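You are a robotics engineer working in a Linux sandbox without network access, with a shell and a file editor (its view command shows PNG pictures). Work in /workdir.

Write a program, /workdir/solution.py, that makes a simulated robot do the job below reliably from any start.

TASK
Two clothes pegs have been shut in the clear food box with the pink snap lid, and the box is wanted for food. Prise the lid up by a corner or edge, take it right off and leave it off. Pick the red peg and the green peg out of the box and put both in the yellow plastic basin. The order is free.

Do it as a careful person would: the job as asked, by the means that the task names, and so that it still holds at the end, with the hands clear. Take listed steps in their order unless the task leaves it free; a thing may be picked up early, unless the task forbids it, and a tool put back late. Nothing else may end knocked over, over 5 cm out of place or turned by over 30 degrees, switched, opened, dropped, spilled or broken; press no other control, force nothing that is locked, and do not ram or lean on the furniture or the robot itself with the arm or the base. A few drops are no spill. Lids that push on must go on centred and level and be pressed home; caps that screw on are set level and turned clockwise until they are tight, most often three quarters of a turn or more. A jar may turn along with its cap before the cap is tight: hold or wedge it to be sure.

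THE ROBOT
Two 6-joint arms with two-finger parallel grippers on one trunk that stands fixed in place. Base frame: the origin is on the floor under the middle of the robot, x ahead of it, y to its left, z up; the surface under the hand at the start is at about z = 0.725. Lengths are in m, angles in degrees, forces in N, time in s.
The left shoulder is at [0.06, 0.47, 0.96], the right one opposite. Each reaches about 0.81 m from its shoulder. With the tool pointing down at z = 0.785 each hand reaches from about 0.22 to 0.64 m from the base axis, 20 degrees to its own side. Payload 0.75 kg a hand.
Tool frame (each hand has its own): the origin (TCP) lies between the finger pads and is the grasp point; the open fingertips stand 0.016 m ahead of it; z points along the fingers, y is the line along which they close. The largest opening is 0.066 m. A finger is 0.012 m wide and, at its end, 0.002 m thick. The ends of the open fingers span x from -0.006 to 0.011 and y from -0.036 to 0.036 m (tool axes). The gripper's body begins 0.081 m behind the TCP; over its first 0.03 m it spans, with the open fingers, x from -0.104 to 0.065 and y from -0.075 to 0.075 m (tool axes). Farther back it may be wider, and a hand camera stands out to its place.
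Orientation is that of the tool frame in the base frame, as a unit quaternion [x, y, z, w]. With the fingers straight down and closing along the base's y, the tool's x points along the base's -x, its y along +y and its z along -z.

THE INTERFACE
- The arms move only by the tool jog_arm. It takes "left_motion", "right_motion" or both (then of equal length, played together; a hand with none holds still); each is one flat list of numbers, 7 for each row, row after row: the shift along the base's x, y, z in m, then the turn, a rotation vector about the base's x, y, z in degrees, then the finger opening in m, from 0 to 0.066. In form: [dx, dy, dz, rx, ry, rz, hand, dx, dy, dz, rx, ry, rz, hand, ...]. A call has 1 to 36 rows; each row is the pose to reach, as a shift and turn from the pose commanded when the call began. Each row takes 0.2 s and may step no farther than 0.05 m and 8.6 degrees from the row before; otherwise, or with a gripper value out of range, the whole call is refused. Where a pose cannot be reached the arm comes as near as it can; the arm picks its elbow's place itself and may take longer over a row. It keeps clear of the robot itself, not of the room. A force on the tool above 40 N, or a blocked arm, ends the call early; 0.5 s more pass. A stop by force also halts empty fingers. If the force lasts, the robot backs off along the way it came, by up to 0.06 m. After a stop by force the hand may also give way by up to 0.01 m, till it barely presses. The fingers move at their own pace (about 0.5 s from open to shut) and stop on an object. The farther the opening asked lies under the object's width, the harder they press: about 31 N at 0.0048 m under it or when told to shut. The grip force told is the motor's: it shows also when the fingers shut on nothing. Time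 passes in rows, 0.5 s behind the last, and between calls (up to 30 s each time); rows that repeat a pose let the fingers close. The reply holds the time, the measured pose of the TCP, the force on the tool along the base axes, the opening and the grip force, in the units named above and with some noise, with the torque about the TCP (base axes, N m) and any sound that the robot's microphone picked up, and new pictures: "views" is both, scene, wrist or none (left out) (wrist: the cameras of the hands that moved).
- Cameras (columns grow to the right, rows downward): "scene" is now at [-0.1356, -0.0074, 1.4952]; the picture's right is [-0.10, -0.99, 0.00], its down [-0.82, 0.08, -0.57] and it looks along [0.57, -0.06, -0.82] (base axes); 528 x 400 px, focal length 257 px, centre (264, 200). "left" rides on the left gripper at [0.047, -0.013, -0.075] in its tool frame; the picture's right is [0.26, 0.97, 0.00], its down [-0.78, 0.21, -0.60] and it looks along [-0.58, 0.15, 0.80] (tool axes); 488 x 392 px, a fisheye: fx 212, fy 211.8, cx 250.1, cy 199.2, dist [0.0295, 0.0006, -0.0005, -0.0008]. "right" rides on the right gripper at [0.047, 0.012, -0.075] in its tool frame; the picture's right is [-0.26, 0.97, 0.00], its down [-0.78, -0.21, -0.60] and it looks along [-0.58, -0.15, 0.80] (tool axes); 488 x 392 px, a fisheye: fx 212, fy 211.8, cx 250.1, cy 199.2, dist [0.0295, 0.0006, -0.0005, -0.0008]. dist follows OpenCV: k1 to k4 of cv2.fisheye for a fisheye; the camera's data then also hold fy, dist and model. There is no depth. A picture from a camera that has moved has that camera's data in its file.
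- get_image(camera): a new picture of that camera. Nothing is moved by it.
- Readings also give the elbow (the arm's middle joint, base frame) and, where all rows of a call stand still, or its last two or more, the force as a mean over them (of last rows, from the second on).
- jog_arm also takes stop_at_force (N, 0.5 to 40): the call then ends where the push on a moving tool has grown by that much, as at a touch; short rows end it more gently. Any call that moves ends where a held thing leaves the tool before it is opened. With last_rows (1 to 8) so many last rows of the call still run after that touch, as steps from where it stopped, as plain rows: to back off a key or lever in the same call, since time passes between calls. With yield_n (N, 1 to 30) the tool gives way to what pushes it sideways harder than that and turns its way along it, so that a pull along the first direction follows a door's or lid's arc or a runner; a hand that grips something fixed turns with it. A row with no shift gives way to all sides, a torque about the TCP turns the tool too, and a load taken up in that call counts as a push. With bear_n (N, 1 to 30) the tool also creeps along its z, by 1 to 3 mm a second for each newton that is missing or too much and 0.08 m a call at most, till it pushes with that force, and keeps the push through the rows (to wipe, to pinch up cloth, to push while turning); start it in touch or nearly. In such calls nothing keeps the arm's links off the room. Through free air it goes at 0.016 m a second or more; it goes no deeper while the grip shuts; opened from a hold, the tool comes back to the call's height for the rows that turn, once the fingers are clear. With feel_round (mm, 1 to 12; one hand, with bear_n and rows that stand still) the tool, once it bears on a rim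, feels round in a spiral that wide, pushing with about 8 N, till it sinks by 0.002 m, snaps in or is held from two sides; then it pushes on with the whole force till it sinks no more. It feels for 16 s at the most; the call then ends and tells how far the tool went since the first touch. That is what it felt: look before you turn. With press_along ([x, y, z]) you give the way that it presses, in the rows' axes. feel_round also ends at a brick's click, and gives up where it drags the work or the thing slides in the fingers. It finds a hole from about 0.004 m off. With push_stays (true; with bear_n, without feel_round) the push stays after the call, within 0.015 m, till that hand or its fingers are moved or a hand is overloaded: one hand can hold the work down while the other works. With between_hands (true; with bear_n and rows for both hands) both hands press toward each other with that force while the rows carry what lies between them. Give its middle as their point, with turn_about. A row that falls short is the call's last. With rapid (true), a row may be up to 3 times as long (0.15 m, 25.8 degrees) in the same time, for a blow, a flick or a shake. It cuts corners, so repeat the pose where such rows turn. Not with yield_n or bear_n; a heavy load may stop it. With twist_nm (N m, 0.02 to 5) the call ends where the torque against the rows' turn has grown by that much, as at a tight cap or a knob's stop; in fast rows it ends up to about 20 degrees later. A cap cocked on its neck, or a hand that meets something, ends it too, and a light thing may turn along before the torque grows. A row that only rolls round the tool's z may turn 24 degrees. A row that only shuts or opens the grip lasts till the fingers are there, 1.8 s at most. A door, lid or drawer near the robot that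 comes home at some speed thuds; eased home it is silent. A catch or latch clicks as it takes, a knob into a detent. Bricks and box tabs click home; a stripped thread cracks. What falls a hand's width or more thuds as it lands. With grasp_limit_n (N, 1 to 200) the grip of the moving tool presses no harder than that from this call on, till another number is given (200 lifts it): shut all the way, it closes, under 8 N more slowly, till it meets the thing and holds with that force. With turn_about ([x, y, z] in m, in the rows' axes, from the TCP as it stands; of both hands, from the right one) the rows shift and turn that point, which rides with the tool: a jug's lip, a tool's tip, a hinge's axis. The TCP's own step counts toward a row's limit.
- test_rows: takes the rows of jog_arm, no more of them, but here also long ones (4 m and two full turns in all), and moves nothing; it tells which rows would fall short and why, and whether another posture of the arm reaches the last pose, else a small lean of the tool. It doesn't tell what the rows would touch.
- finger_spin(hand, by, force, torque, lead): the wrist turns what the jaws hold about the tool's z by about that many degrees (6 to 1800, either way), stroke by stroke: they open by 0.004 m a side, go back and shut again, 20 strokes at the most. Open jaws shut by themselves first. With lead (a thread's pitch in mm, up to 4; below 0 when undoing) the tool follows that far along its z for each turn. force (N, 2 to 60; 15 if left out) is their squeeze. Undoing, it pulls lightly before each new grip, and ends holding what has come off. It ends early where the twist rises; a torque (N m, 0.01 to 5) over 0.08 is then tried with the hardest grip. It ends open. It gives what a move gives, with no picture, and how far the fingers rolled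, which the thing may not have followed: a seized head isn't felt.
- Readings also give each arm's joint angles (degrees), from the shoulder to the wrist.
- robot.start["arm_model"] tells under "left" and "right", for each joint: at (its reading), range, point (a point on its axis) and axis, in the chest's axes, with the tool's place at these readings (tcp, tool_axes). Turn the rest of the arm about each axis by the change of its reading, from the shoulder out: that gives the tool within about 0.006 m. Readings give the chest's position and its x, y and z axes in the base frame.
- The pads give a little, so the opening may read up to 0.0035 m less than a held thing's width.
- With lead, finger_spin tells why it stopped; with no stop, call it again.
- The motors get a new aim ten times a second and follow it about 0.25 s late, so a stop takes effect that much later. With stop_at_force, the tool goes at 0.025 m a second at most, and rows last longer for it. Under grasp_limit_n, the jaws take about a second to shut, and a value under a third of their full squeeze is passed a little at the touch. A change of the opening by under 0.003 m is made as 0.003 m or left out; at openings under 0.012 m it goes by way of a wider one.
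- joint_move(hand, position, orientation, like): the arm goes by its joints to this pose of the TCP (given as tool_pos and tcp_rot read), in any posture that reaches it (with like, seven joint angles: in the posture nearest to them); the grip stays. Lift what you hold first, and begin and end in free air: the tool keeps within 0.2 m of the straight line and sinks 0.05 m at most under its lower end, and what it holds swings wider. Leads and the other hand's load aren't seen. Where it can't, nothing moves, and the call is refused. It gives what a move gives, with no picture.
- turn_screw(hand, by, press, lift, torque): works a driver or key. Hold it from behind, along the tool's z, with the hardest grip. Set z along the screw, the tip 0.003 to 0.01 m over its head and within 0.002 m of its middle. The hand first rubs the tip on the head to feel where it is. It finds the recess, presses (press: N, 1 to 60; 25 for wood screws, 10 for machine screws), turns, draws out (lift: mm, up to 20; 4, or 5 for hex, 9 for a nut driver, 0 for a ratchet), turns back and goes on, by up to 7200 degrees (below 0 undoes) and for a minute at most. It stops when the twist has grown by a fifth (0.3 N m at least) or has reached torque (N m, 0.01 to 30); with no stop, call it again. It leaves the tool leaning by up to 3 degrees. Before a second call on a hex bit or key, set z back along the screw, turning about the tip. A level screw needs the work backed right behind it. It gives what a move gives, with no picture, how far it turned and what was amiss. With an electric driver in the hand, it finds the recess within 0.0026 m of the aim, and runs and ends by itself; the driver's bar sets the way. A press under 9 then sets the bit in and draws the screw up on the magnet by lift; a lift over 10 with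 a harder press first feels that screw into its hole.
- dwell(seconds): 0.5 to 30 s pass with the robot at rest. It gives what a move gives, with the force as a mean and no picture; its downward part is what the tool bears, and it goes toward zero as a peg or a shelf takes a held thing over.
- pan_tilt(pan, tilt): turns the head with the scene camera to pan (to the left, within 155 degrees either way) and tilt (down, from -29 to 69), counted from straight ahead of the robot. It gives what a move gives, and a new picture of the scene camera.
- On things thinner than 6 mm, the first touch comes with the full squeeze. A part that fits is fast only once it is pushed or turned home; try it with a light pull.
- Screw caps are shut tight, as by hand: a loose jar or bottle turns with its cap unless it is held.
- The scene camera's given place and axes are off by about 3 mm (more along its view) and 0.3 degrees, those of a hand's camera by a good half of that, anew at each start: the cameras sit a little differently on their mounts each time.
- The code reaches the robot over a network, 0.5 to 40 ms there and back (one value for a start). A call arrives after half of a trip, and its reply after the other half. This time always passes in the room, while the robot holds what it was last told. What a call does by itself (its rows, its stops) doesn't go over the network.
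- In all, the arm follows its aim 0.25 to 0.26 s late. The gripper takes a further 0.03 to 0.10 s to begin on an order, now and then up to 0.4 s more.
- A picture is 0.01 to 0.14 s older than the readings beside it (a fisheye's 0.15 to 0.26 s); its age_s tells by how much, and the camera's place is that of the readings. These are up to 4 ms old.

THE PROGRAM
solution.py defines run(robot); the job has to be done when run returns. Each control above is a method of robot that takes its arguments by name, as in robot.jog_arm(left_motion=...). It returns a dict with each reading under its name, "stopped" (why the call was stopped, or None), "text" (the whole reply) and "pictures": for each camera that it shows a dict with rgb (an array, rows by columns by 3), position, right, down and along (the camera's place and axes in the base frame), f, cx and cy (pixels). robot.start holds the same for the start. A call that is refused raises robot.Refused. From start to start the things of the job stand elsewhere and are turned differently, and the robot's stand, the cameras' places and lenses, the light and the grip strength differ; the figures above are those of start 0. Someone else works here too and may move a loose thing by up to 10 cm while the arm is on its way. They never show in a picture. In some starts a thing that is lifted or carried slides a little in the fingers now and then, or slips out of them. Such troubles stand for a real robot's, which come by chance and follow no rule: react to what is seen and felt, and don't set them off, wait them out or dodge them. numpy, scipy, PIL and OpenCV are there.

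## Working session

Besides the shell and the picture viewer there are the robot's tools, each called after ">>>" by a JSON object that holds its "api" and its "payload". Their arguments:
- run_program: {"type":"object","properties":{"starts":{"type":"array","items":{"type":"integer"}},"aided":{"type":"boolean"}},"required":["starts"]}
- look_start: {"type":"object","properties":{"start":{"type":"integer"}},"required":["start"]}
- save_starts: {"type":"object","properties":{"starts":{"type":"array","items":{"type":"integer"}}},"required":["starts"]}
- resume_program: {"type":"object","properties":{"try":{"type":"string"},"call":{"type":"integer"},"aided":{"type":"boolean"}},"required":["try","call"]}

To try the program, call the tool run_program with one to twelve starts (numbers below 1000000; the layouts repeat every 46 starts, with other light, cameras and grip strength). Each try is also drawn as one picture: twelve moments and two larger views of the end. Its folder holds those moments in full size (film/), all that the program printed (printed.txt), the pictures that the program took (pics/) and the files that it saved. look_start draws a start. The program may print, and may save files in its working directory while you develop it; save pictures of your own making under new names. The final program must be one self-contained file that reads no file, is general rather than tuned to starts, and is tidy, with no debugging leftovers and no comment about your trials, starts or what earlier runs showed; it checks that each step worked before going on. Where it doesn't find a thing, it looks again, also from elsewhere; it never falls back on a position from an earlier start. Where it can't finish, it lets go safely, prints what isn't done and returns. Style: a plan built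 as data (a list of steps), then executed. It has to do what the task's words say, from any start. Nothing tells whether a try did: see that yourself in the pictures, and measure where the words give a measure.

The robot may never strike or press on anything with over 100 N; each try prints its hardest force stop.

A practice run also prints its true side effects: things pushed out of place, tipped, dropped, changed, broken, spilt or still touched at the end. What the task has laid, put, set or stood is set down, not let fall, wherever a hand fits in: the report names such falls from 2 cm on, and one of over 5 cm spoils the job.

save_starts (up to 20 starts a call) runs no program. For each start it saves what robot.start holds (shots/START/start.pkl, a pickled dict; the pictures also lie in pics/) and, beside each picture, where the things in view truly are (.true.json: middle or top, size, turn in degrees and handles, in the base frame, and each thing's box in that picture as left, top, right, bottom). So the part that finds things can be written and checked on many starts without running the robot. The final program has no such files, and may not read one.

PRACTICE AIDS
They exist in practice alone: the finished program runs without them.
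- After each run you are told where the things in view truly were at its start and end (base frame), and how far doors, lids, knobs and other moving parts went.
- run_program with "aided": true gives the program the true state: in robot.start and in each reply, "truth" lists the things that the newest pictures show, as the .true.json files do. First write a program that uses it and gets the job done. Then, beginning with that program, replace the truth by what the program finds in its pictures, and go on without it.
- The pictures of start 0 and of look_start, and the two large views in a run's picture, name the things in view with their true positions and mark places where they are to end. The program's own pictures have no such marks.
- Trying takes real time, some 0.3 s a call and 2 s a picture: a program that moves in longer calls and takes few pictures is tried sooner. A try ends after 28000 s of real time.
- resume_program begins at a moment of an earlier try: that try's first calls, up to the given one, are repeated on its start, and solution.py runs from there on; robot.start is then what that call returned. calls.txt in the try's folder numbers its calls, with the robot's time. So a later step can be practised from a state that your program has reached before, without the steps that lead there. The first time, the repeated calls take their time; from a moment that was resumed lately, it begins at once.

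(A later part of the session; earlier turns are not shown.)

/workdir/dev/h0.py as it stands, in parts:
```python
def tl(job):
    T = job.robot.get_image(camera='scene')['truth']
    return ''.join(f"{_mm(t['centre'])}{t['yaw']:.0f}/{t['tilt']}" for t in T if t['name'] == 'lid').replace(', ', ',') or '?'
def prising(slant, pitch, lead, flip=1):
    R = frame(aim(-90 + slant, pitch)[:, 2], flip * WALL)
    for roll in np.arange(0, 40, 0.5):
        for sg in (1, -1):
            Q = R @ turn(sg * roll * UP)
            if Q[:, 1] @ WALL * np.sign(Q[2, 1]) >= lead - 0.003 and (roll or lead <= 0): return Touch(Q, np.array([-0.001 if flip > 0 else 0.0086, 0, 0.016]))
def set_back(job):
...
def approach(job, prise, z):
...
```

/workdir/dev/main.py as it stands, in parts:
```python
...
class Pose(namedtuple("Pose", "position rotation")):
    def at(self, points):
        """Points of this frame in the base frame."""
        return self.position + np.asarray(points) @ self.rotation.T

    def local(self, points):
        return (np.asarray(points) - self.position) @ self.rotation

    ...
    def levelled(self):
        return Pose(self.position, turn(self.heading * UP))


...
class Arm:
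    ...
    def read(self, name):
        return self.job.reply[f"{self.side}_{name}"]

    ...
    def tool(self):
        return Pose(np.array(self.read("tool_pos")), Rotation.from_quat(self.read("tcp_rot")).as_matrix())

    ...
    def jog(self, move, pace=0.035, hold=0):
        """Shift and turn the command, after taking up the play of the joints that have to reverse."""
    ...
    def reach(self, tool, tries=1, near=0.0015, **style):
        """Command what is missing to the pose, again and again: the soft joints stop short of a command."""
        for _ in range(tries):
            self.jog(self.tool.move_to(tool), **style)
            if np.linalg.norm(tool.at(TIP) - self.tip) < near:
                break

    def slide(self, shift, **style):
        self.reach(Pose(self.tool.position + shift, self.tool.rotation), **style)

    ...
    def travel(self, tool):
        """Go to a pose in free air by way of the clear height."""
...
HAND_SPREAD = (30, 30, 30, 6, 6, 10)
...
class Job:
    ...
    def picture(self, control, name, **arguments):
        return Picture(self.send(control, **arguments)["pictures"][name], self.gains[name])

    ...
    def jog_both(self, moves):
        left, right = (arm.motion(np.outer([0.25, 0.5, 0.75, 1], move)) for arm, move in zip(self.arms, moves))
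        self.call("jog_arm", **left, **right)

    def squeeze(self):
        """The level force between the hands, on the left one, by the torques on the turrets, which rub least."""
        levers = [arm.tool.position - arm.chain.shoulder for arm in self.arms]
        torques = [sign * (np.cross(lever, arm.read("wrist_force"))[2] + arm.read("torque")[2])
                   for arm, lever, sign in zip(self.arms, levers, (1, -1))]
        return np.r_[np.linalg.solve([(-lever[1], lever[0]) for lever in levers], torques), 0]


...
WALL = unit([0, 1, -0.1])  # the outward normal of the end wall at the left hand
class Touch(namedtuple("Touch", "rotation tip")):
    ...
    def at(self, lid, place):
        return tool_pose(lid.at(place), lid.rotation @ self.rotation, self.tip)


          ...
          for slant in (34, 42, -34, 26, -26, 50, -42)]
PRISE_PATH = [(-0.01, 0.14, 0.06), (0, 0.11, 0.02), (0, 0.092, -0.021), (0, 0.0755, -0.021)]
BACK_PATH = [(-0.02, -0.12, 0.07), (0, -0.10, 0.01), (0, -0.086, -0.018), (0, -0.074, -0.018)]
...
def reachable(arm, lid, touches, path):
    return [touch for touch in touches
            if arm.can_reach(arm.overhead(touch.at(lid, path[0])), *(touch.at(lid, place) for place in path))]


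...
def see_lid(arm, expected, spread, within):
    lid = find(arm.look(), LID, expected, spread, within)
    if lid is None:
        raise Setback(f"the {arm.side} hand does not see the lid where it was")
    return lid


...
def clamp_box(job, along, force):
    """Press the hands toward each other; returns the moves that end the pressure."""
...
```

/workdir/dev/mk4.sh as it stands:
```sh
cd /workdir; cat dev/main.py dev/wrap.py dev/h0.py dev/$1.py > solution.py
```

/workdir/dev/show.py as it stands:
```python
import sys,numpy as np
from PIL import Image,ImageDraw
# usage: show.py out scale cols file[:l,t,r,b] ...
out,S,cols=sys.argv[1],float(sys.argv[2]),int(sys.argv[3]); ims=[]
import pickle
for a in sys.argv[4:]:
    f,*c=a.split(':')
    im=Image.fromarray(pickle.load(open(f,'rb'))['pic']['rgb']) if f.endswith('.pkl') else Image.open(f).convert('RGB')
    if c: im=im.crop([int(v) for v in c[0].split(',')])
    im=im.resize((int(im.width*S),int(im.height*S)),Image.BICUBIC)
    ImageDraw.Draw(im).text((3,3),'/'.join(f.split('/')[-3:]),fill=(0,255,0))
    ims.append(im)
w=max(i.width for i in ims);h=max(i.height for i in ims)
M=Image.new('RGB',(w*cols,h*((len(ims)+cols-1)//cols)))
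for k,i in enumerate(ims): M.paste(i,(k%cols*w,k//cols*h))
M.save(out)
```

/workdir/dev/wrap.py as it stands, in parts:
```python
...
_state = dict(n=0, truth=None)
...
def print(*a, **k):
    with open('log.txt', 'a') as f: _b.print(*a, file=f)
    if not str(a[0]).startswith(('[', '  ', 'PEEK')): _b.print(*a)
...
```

```bash
cd /workdir && grep -n "FIND" runs/044_start1/log.txt | grep -n "None" ; grep -n "FIND" runs/044_start1/log.txt | head -24; ls runs/044_start1 | head -40
```

```text
10:92:   FIND #9 lid None 0.1
17:196:   FIND #16 lid None 0.0
6:   FIND #1 basin ([443, -189, 780], [-11.4, 2.5, 166.3], 'moved', [-57, -189, 4]) 0.1
7:   FIND #1 lid ([414, 93, 817], [0.6, -1.1, 0.8], 'moved', [-86, 93, 1]) 0.0
12:   FIND #2 lid ([402, 98, 812], [-0.3, 2.7, -1.5], 'moved', [-12, 5, -5]) 0.1
16:   FIND #3 lid ([404, 100, 812], [-0.4, 2.7, -1.5], 'moved', [1, 2, 0]) 0.0
23:   FIND #4 lid ([425, 98, 826], [-0.4, 0.6, 1.3], 'moved', [11, 5, 8]) 0.1
28:   FIND #5 lid ([425, 100, 830], [-3.2, -1.1, 3.9], 'moved', [0, 2, 4]) 0.0
55:   FIND #6 lid ([427, 93, 825], [-0.3, 0.3, -0.7], 'moved', [13, -1, 8]) 0.1
60:   FIND #7 lid ([426, 95, 830], [-3.8, -1.0, 2.0], 'moved', [-1, 2, 4]) 0.0
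87:   FIND #8 lid ([435, 114, 814], [-0.3, 0.1, 3.9], 'moved', [21, 21, -3]) 0.0
92:   FIND #9 lid None 0.1
100:   FIND #10 lid ([438, 100, 828], [-2.6, -1.3, 4.5], 'moved', [24, 7, 10]) 0.1
104:   FIND #11 lid ([441, 113, 826], [-2.2, -1.6, 7.9], 'moved', [3, 12, -1]) 0.1
130:   FIND #12 lid ([435, 103, 830], [-3.2, -0.9, 1.1], 'moved', [21, 9, 13]) 0.0
135:   FIND #13 lid ([434, 103, 829], [-3.2, -1.0, 0.8], 'moved', [-2, 0, -1]) 0.0
165:   FIND #14 lid ([438, 103, 828], [-1.3, -0.8, -1.2], 'moved', [24, 9, 11]) 0.0
170:   FIND #15 lid ([435, 102, 830], [-3.3, -0.9, -2.1], 'moved', [-3, 0, 2]) 0.0
196:   FIND #16 lid None 0.0
204:   FIND #17 lid ([447, 117, 817], [-0.3, 0.3, -2.0], 'moved', [33, 23, 0]) 0.1
209:   FIND #18 lid ([448, 112, 817], [-0.2, -0.3, -2.1], 'moved', [1, -4, 0]) 0.1
calls.txt
film
film.png
finds.pkl
log.txt
p01.pkl
p02.pkl
p03.pkl
p04.pkl
p05.pkl
p06.pkl
p07.pkl
p08.pkl
p09.pkl
p10.pkl
p11.pkl
p12.pkl
p13.pkl
p14.pkl
p15.pkl
p16.pkl
p17.pkl
p18.pkl
pics
printed.txt
solution.py
```

```bash
cd /workdir && python3 dev/show.py dev/o.png 1 2 runs/044_start1/p08.pkl runs/044_start1/p09.pkl runs/044_start1/p05.pkl runs/044_start1/p11.pkl
```

```text
(no output)
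```

View /workdir/dev/o.png

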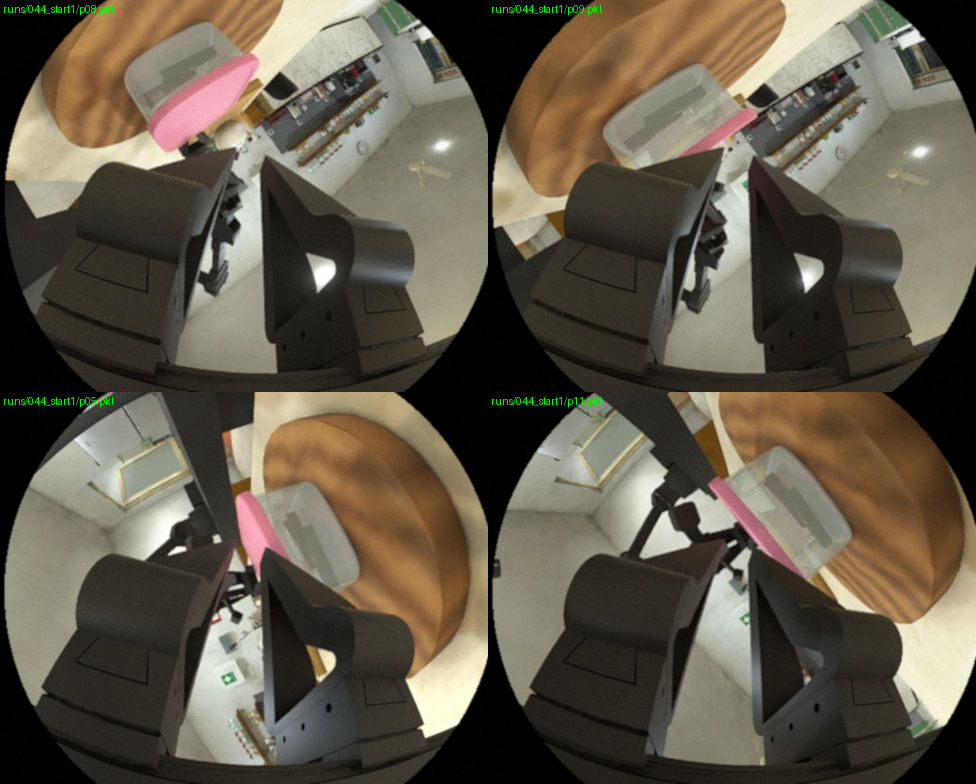

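```bash
cd /workdir && python3 - <<'E'
import re
s=open('dev/main.py').read()
s=s.replace("PRISE_PATH = [(-0.01, 0.14, 0.06), (0, 0.11, 0.02), (0, 0.092, -0.021), (0, 0.0755, -0.021)]","PRISE_PATH = [(-0.01, 0.14, 0.075), (0, 0.11, 0.048), (0, 0.094, -0.019), (0, 0.0755, -0.019)]")
open('dev/main.py','w').write(s)
E
cat > dev/h2.py <<'E'

def prise_lid(job):
    left, right = job.arms
    set_back(job)
    for v in [(30, 20, 0), (-30, 20, 0), (34, 15, 0), (-40, 15, 0), (20, 20, 0), (-20, 24, 0), (34, 24, 0), (30, 20, 0.15), (-30, 20, 0.15), (12, 20, 0.1), (-12, 14, 0.0)]:
        prise = prising(*v)
        if not reachable(left, job.lid, [prise], PRISE_PATH): print(v, 'unreachable'); continue
        left.opening = 0.012
        try:
            lid = approach(job, prise, -0.022)
            loc = lambda: str((lid.local(left.tool.at(prise.tip)) * 1000).round().astype(int).tolist()).replace(', ', ',')
            out = [loc(), tl(job)]
            undo = clamp_box(job, lid.levelled().rotation[:, 1], 16)
            n = lid.rotation @ WALL @ left.tool.rotation
            out += ['H%.0f' % job.squeeze()[1], 'a%.0f/%.0f' % (np.degrees(np.arctan2(n[0], -n[2])), np.degrees(np.arcsin(n[1] * np.sign(left.tool.rotation[2, 1])))), loc(), tl(job)]
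            left.jog(np.r_[0, 0, -0.0015, 0, 0, 0])
            for k in range(3):
                left.slide([0, 0, -0.004]); out += ['%.0f(%.0f)' % (lid.local(left.tool.at(prise.tip))[2] * 1000, left.read('wrist_force')[2])]
            print(v, *out, job.lid_state)
            job.jog_both(undo)
        except Setback as e: print(v, str(e)[:50])
        left.slide([0, 0.03, 0.008], tries=2, near=0.005)
E
sh dev/mk4.sh h2
```

```text
(no output)
```

>>> {"api": "run_program", "payload": {"starts": [0,5,3], "aided": true}}

```text
start 0: the program ran to its end; ended at 193 s after 174 calls; force stops 0; side effects: food box was pushed out of place; picture: runs/045_start0/film.png
truly, at the start (base frame, m): food box middle [0.45, 0.02, 0.789], turned 90.0 degrees; plastic basin middle [0.364, -0.228, 0.751], turned -159.0 degrees; lid middle [0.45, 0.02, 0.816], turned 90.0 degrees; round chopping board middle [0.47, 0.02, 0.742], turned 90.0 degrees; clothes peg middle [0.651, 0.214, 0.73], turned 90.0 degrees; clothes peg jaw middle [0.651, 0.225, 0.73], turned to -0.0 degrees (shut 0.0, open 26.0)
truly, at the end (base frame, m): food box middle [0.377, 0.064, 0.789], turned 86.0 degrees; plastic basin middle [0.364, -0.228, 0.751], turned -159.0 degrees; clothes peg middle [0.39, 0.079, 0.769], turned 85.0 degrees; lid middle [0.377, 0.064, 0.816], turned 86.0 degrees; round chopping board middle [0.47, 0.02, 0.742], turned 90.0 degrees; clothes peg jaw middle [0.363, 0.072, 0.769], turned to -0.0 degrees (shut 0.0, open 26.0); clothes peg jaw middle [0.391, 0.09, 0.769], turned to -0.0 degrees (shut 0.0, open 26.0); clothes peg middle [0.651, 0.214, 0.73], turned 90.0 degrees; clothes peg jaw middle [0.651, 0.225, 0.73], turned to -0.0 degrees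 (shut 0.0, open 26.0)
truly, parts that move: clothes peg jaw turns from 0 (shut) to 26 (open) degrees: -0 at the start, -0 to -0 on the way, -0 at the end; clothes peg jaw turns from 0 (shut) to 26 (open) degrees: -0 at the start, -0 to -0 on the way, -0 at the end; clothes peg jaw turns from 0 (shut) to 26 (open) degrees: -0 at the start, -0 to -0 on the way, -0 at the end; clothes peg jaw turns from 0 (shut) to 26 (open) degrees: -0 at the start, -0 to -0 on the way, -0 at the end; clothes peg jaw turns from 0 (shut) to 26 (open) degrees: -0 at the start, -0 to -0 on the way, -0 at the end; clothes peg jaw turns from 0 (shut) to 26 (open) degrees: -0 at the start, -0 to -0 on the way, -0 at the end; clothes peg jaw turns from 0 (shut) to 26 (open) degrees: -0 at the start, -0 to -0 on the way, -0 at the end; clothes peg jaw turns from 0 (shut) to 26 (open) degrees: -0 at the start, -0 to -0 on the way, -0 at the end
(30, 20, 0) [2,76,-23] [452,22,816]91/0 H16 a40/0 [4,74,-21] [454,20,820]91/2 -27(10) -32(9) -36(9) shut
(-30, 20, 0) [0,76,-23] [455,23,816]90/0 H14 a40/0 [0,76,-25] [456,23,818]90/1 -29(8) -34(8) -37(7) shut
(34, 15, 0) [3,77,-22] [457,24,816]90/0 H17 a41/1 [2,76,-23] [457,23,817]90/0 -23(15) -23(16) -23(14) shut
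(-40, 15, 0) unreachable
(20, 20, 0) unreachable
(-20, 24, 0) [1,77,-25] [464,23,816]88/0 H20 a36/-1 [0,75,-27] [466,22,819]87/1 -32(7) -34(7) -37(6) shut
(34, 24, 0) [2,77,-24] [468,22,816]87/0 H14 a45/0 [2,76,-24] [471,22,817]85/1 -29(8) -33(8) -37(9) shut
(30, 20, 0.15) unreachable
(-30, 20, 0.15) [-2,79,-24] [472,23,816]85/0 H6 a41/13 [-39,22,-22] [373,67,819]86/5 -22(1) -20(5) -20(4) shut
(12, 20, 0.1) unreachable
(-12, 14, 0.0) the left hand does not see the lid where it was
Done: the lid is off and both pegs are in the basin.

start 5: the program ran to its end; ended at 83 s after 76 calls; force stops 0; side effects: none; picture: runs/045_start5/film.png
truly, at the start (base frame, m): food box middle [0.526, 0.15, 0.789], turned 90.0 degrees; plastic basin middle [0.464, -0.134, 0.751], turned -150.0 degrees; lid middle [0.526, 0.15, 0.816], turned 90.0 degrees; round chopping board middle [0.546, 0.15, 0.742], turned 90.0 degrees
truly, at the end (base frame, m): food box middle [0.586, 0.161, 0.789], turned 135.0 degrees; clothes peg middle [0.568, 0.162, 0.769], turned 145.0 degrees; plastic basin middle [0.464, -0.134, 0.751], turned -150.0 degrees; clothes peg middle [0.564, 0.194, 0.769], turned 119.0 degrees; lid middle [0.586, 0.161, 0.816], turned 135.0 degrees; clothes peg jaw middle [0.559, 0.168, 0.769], turned to -0.0 degrees (shut 0.0, open 26.0); round chopping board middle [0.546, 0.15, 0.742], turned 90.0 degrees; clothes peg jaw middle [0.558, 0.204, 0.769], turned to -0.0 degrees (shut 0.0, open 26.0)
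truly, parts that move: clothes peg jaw turns from 0 (shut) to 26 (open) degrees: -0 at the start, -0 to -0 on the way, -0 at the end; clothes peg jaw turns from 0 (shut) to 26 (open) degrees: -0 at the start, -0 to -0 on the way, -0 at the end; clothes peg jaw turns from 0 (shut) to 26 (open) degrees: -0 at the start, -0 to -0 on the way, -0 at the end; clothes peg jaw turns from 0 (shut) to 26 (open) degrees: -0 at the start, -0 to -0 on the way, -0 at the end; clothes peg jaw turns from 0 (shut) to 26 (open) degrees: -0 at the start, -0 to -0 on the way, -0 at the end; clothes peg jaw turns from 0 (shut) to 26 (open) degrees: -0 at the start, -0 to -0 on the way, -0 at the end; clothes peg jaw turns from 0 (shut) to 26 (open) degrees: -0 at the start, -0 to -0 on the way, -0 at the end; clothes peg jaw turns from 0 (shut) to 26 (open) degrees: -0 at the start, -0 to -0 on the way, -0 at the end
(30, 20, 0) unreachable
(-30, 20, 0) unreachable
(34, 15, 0) [1,76,-21] [527,154,816]90/0 H14 a40/1 [5,77,-22] [533,156,821]92/4 -24(12) -28(12) -31(13) shut
(-40, 15, 0) unreachable
(20, 20, 0) unreachable
(-20, 24, 0) [0,75,-24] [528,158,816]89/0 H16 a37/-1 [-2,74,-25] [529,159,819]91/1 -35(6) -38(7) -40(8) shut
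(34, 24, 0) unreachable
(30, 20, 0.15) unreachable
(-30, 20, 0.15) unreachable
(12, 20, 0.1) the left hand does not see the lid where it was
(-12, 14, 0.0) the left hand does not see the lid where it was
Done: the lid is off and both pegs are in the basin.

start 3: the program ran to its end; ended at 179 s after 165 calls; force stops 1, the hardest at 40 N; side effects: none; picture: runs/045_start3/film.png
truly, at the start (base frame, m): food box middle [0.486, 0.05, 0.789], turned 90.0 degrees; plastic basin middle [0.524, -0.233, 0.751], turned 70.0 degrees; lid middle [0.486, 0.05, 0.816], turned 90.0 degrees; round chopping board middle [0.506, 0.05, 0.742], turned 90.0 degrees
truly, at the end (base frame, m): food box middle [0.506, 0.057, 0.789], turned 81.0 degrees; clothes peg middle [0.496, 0.053, 0.769], turned 81.0 degrees; plastic basin middle [0.524, -0.233, 0.751], turned 70.0 degrees; clothes peg middle [0.524, 0.07, 0.769], turned 81.0 degrees; lid middle [0.506, 0.057, 0.816], turned 81.0 degrees; clothes peg jaw middle [0.526, 0.08, 0.769], turned to -0.0 degrees (shut 0.0, open 26.0); clothes peg jaw middle [0.498, 0.064, 0.769], turned to -0.0 degrees (shut 0.0, open 26.0); round chopping board middle [0.506, 0.05, 0.742], turned 90.0 degrees; clothes peg middle [0.687, 0.244, 0.73], turned 90.0 degrees; clothes peg jaw middle [0.687, 0.255, 0.73], turned to -0.0 degrees (shut 0.0, open 26.0)
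truly, parts that move: clothes peg jaw turns from 0 (shut) to 26 (open) degrees: -0 at the start, -0 to -0 on the way, -0 at the end; clothes peg jaw turns from 0 (shut) to 26 (open) degrees: -0 at the start, -0 to -0 on the way, -0 at the end; clothes peg jaw turns from 0 (shut) to 26 (open) degrees: -0 at the start, -0 to -0 on the way, -0 at the end; clothes peg jaw turns from 0 (shut) to 26 (open) degrees: -0 at the start, -0 to -0 on the way, -0 at the end; clothes peg jaw turns from 0 (shut) to 26 (open) degrees: -0 at the start, -0 to -0 on the way, -0 at the end; clothes peg jaw turns from 0 (shut) to 26 (open) degrees: -0 at the start, -0 to -0 on the way, -0 at the end; clothes peg jaw turns from 0 (shut) to 26 (open) degrees: -0 at the start, -0 to -0 on the way, -0 at the end; clothes peg jaw turns from 0 (shut) to 26 (open) degrees: -0 at the start, -0 to -0 on the way, -0 at the end
(30, 20, 0) [1,76,-23] [486,52,816]91/0 H15 a39/0 [2,74,-22] [487,50,819]91/2 -28(8) -32(8) -36(9) shut
(-30, 20, 0) [3,76,-23] [491,48,816]90/0 H20 a40/0 [2,75,-23] [493,48,819]90/1 -30(6) -34(7) -38(8) shut
(34, 15, 0) [0,74,-22] [495,51,816]90/0 H16 a40/0 [2,73,-22] [497,51,817]89/1 -23(11) -23(13) -23(16) shut
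(-40, 15, 0) unreachable
(20, 20, 0) unreachable
(-20, 24, 0) [1,76,-22] [501,50,816]88/0 H16 a37/-0 [1,75,-25] [502,50,819]85/2 -27(6) -30(5) -34(6) shut
(34, 24, 0) unreachable
(30, 20, 0.15) unreachable
(-30, 20, 0.15) stopped in row 2 (left hand): the force on the too
(12, 20, 0.1) unreachable
(-12, 14, 0.0) [-1,76,-23] [502,57,816]83/0 H20 a23/-0 [2,75,-23] [503,57,817]82/1 -23(12) -23(15) -23(15) shut
Done: the lid is off and both pegs are in the basin.
```

```bash
cd /workdir && cat > dev/h3.py <<'E'

def prise_lid(job):
    left, right = job.arms
    for v in [(34, 15, 0), (-34, 15, 0.1), (30, 20, 0), (-20, 12, 0.1), (34, 10, 0)]:
        prise = prising(*v)
        if not reachable(left, job.lid, [prise], PRISE_PATH): print(v, 'unreachable'); continue
        left.opening = 0.012
        try:
            left.travel(prise.at(job.lid, PRISE_PATH[0]))
            lid = see_lid(left, job.lid, HAND_SPREAD, 0.06)
            left.reach(prise.at(lid, PRISE_PATH[1]), tries=3, near=0.002, pace=0.012)
            lid = see_lid(left, lid, HAND_SPREAD, 0.02)
            left.reach(prise.at(lid, (0, 0.094, -0.012)), tries=2, near=0.002, pace=0.012)
            left.reach(prise.at(lid, (0, 0.081, -0.014)), tries=2, near=0.002, pace=0.012)
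            out = []
            for k in range(8):
                left.slide([0, 0, -0.004]); out += ['%.0f(%.0f)' % (lid.local(left.tool.at(prise.tip))[2] * 1000, left.read('wrist_force')[2])]
                if left.read('wrist_force')[2] > 20: break
            print(v, *out, tl(job))
        except Setback as e: print(v, str(e)[:50])
        left.slide([0, 0.03, 0.02], tries=2, near=0.005)
E
sh dev/mk4.sh h3
```

```text
(no output)
```

>>> {"api": "run_program", "payload": {"starts": [3], "aided": true}}

```text
start 3: the program ran to its end; ended at 100 s after 93 calls; force stops 0; side effects: none; picture: runs/046_start3/film.png
truly, at the start (base frame, m): food box middle [0.486, 0.05, 0.789], turned 90.0 degrees; plastic basin middle [0.524, -0.233, 0.751], turned 70.0 degrees; lid middle [0.486, 0.05, 0.816], turned 90.0 degrees; round chopping board middle [0.506, 0.05, 0.742], turned 90.0 degrees
truly, at the end (base frame, m): food box middle [0.489, 0.034, 0.789], turned 86.0 degrees; clothes peg middle [0.479, 0.029, 0.769], turned 86.0 degrees; plastic basin middle [0.524, -0.233, 0.751], turned 70.0 degrees; clothes peg middle [0.506, 0.047, 0.769], turned 86.0 degrees; clothes peg jaw middle [0.506, 0.058, 0.769], turned to -0.0 degrees (shut 0.0, open 26.0); lid middle [0.489, 0.034, 0.816], turned 86.0 degrees; clothes peg jaw middle [0.48, 0.04, 0.769], turned to -0.0 degrees (shut 0.0, open 26.0); round chopping board middle [0.507, 0.049, 0.742], turned 90.0 degrees; tea cup middle [0.502, -0.619, 0.781], turned 90.0 degrees; tea cup middle [0.508, -0.695, 0.781], turned 90.0 degrees; tea cup middle [0.573, -0.698, 0.781], turned 90.0 degrees; teapot lid middle [0.668, -0.666, 0.888], turned -120.0 degrees; tea tray middle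 [0.615, -0.55, 0.742], turned 87.0 degrees; teapot middle [0.67, -0.663, 0.818], turned -120.0 degrees; garlic clove middle [0.525, -0.855, 0.732], turned -174.0 degrees
truly, parts that move: clothes peg jaw turns from 0 (shut) to 26 (open) degrees: -0 at the start, -0 to -0 on the way, -0 at the end; clothes peg jaw turns from 0 (shut) to 26 (open) degrees: -0 at the start, -0 to -0 on the way, -0 at the end; clothes peg jaw turns from 0 (shut) to 26 (open) degrees: -0 at the start, -0 to -0 on the way, -0 at the end; clothes peg jaw turns from 0 (shut) to 26 (open) degrees: -0 at the start, -0 to -0 on the way, -0 at the end; clothes peg jaw turns from 0 (shut) to 26 (open) degrees: -0 at the start, -0 to -0 on the way, -0 at the end; clothes peg jaw turns from 0 (shut) to 26 (open) degrees: -0 at the start, -0 to -0 on the way, -0 at the end; clothes peg jaw turns from 0 (shut) to 26 (open) degrees: -0 at the start, -0 to -0 on the way, -0 at the end; clothes peg jaw turns from 0 (shut) to 26 (open) degrees: -0 at the start, -0 to -0 on the way, -0 at the end
(34, 15, 0) -19(9) -24(8) -29(10) -35(10) -37(13) -36(17) -35(24) [487,48,816]90/0
(-34, 15, 0.1) unreachable
(30, 20, 0) -20(9) -25(8) -30(9) -35(9) -38(10) -38(17) -37(21) [487,47,816]90/0
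(-20, 12, 0.1) -20(8) -24(9) -27(8) -30(10) -30(14) -30(16) -30(19) -30(21) [487,47,816]90/0
(34, 10, 0) -21(9) -26(9) -25(14) -24(16) -23(17) -23(19) -22(22) [489,34,816]86/0
Done: the lid is off and both pegs are in the basin.
```

```bash
cd /workdir && cat > dev/h4.py <<'E'

def prise_lid(job):
    left, right = job.arms
    set_back(job)
    for v in [(30, 20, 0), (34, 15, 0), (34, 18, 0), (34, 12, 0)]:
        prise = prising(*v)
        if not reachable(left, job.lid, [prise], PRISE_PATH): print(v, 'unreachable'); continue
        left.opening = 0.012
        try:
            lid = approach(job, prise, -0.020)
            loc = lambda: str((lid.local(left.tool.at(prise.tip)) * 1000).round().astype(int).tolist()).replace(', ', ',')
            def snap():
                job.picture('get_image', 'left', camera='left')
                print('   ', _state['n']); print(v, _state['n'], loc(), tl(job), np.round(left.read('wrist_force')), left.angles)
            snap()
            undo = clamp_box(job, lid.levelled().rotation[:, 1], 16)
            snap()
            left.jog(np.r_[0, 0, -0.0015, 0, 0, 0])
            for k in range(3):
                left.slide([0, 0, -0.004]); snap()
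            job.jog_both(undo)
        except Setback as e: print(v, str(e)[:50])
        left.slide([0, 0.03, 0.008], tries=2, near=0.005)
E
sh dev/mk4.sh h4
```

```text
(no output)
```

>>> {"api": "run_program", "payload": {"starts": [3], "aided": true}}

```text
start 3: the program ran to its end; ended at 119 s after 145 calls; force stops 0; side effects: none; picture: runs/047_start3/film.png
truly, at the start (base frame, m): food box middle [0.486, 0.05, 0.789], turned 90.0 degrees; plastic basin middle [0.524, -0.233, 0.751], turned 70.0 degrees; lid middle [0.486, 0.05, 0.816], turned 90.0 degrees; round chopping board middle [0.506, 0.05, 0.742], turned 90.0 degrees
truly, at the end (base frame, m): food box middle [0.509, 0.048, 0.789], turned 83.0 degrees; plastic basin middle [0.524, -0.233, 0.751], turned 70.0 degrees; lid middle [0.509, 0.048, 0.816], turned 83.0 degrees; clothes peg jaw middle [0.527, 0.07, 0.769], turned to -0.0 degrees (shut 0.0, open 26.0); round chopping board middle [0.506, 0.05, 0.742], turned 90.0 degrees; clothes peg middle [0.687, 0.244, 0.73], turned 90.0 degrees; clothes peg jaw middle [0.687, 0.255, 0.73], turned to -0.0 degrees (shut 0.0, open 26.0)
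truly, parts that move: clothes peg jaw turns from 0 (shut) to 26 (open) degrees: -0 at the start, -0 to -0 on the way, -0 at the end; clothes peg jaw turns from 0 (shut) to 26 (open) degrees: -0 at the start, -0 to -0 on the way, -0 at the end; clothes peg jaw turns from 0 (shut) to 26 (open) degrees: -0 at the start, -0 to -0 on the way, -0 at the end; clothes peg jaw turns from 0 (shut) to 26 (open) degrees: -0 at the start, -0 to -0 on the way, -0 at the end; clothes peg jaw turns from 0 (shut) to 26 (open) degrees: -0 at the start, -0 to -0 on the way, -0 at the end; clothes peg jaw turns from 0 (shut) to 26 (open) degrees: -0 at the start, -0 to -0 on the way, -0 at the end; clothes peg jaw turns from 0 (shut) to 26 (open) degrees: -0 at the start, -0 to -0 on the way, -0 at the end; clothes peg jaw turns from 0 (shut) to 26 (open) degrees: -0 at the start, -0 to -0 on the way, -0 at the end
(30, 20, 0) 6 [-1,76,-21] [486,51,816]90/0 [-9.  8.  7.] [ 27.7  41.8 115.9 141.2  49.7 144. ]
(30, 20, 0) 7 [1,74,-21] [486,49,820]92/2 [-9. 23.  4.] [ 28.1  41.8 115.3 142.   48.8 144. ]
(30, 20, 0) 8 [2,74,-25] [487,50,819]91/1 [-9. 22.  9.] [ 28.1  42.6 115.1 142.3  49.3 143.4]
(30, 20, 0) 9 [2,74,-30] [488,51,818]91/1 [-8. 22.  8.] [ 28.2  43.4 114.7 142.7  49.6 143.1]
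(30, 20, 0) 10 [3,73,-34] [488,51,818]90/1 [-9. 22.  9.] [ 28.2  44.3 114.3 142.8  49.8 142.9]
(34, 15, 0) 13 [-1,76,-21] [490,50,816]90/0 [-8.  6.  9.] [ 29.1  44.2 116.8 149.4  56.  130.3]
(34, 15, 0) 14 [2,74,-20] [492,49,817]90/0 [-6. 20.  3.] [ 29.3  44.3 116.1 149.9  55.3 130.6]
(34, 15, 0) 15 [3,74,-21] [493,49,817]89/1 [-10.  22.  12.] [ 29.3  44.7 115.9 150.3  55.7 130.4]
(34, 15, 0) 16 [5,73,-21] [494,49,817]89/1 [-10.  23.  12.] [ 29.3  45.1 115.5 150.5  56.2 130.2]
(34, 15, 0) 17 [6,73,-21] [495,49,817]88/1 [-10.  25.  16.] [ 29.3  45.6 115.2 150.8  56.9 129.8]
(34, 18, 0) 20 [1,76,-20] [496,49,816]89/0 [-8.  6.  7.] [ 28.2  43.2 114.5 145.6  50.9 136.6]
(34, 18, 0) 21 [6,75,-19] [499,49,818]88/0 [-8. 22.  3.] [ 28.6  43.4 113.8 147.3  50.3 136.3]
(34, 18, 0) 22 [9,74,-20] [500,48,817]88/1 [-7. 20. 10.] [ 28.5  43.9 113.2 147.1  50.5 136.7]
(34, 18, 0) 23 [10,73,-20] [501,48,817]87/1 [-10.  23.  12.] [ 28.4  44.5 112.8 147.3  51.4 135.9]
(34, 18, 0) 24 [13,73,-21] [503,47,817]86/1 [-10.  24.  13.] [ 28.3  45.  112.2 147.5  51.7 135.6]
(34, 12, 0) 27 [0,76,-20] [503,49,816]86/0 [-9.  8.  9.] [ 25.4  47.8 110.4 140.1  58.5 131.6]
(34, 12, 0) 28 [3,74,-20] [505,48,817]84/0 [-6. 21.  6.] [ 25.6  48.  109.8 140.9  57.9 131.6]
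(34, 12, 0) 29 [6,74,-21] [507,48,817]84/0 [-9. 22. 12.] [ 25.6  48.5 109.2 141.1  58.3 131.6]
(34, 12, 0) 30 [7,74,-21] [508,48,817]83/0 [-9. 22. 14.] [ 25.5  48.9 108.8 141.3  58.8 131.5]
(34, 12, 0) 31 [9,74,-21] [509,47,817]83/1 [-10.  22.  16.] [ 25.4  49.4 108.3 141.3  59.4 130.9]
Done: the lid is off and both pegs are in the basin.
```

```bash
cd /workdir && R=runs/047_start3; C=:100,20,340,230; python3 dev/show.py dev/o.png 1.7 3 $R/p06.pkl$C $R/p07.pkl$C $R/p10.pkl$C $R/p13.pkl$C $R/p14.pkl$C $R/p17.pkl$C
```

```text
(no output)
```

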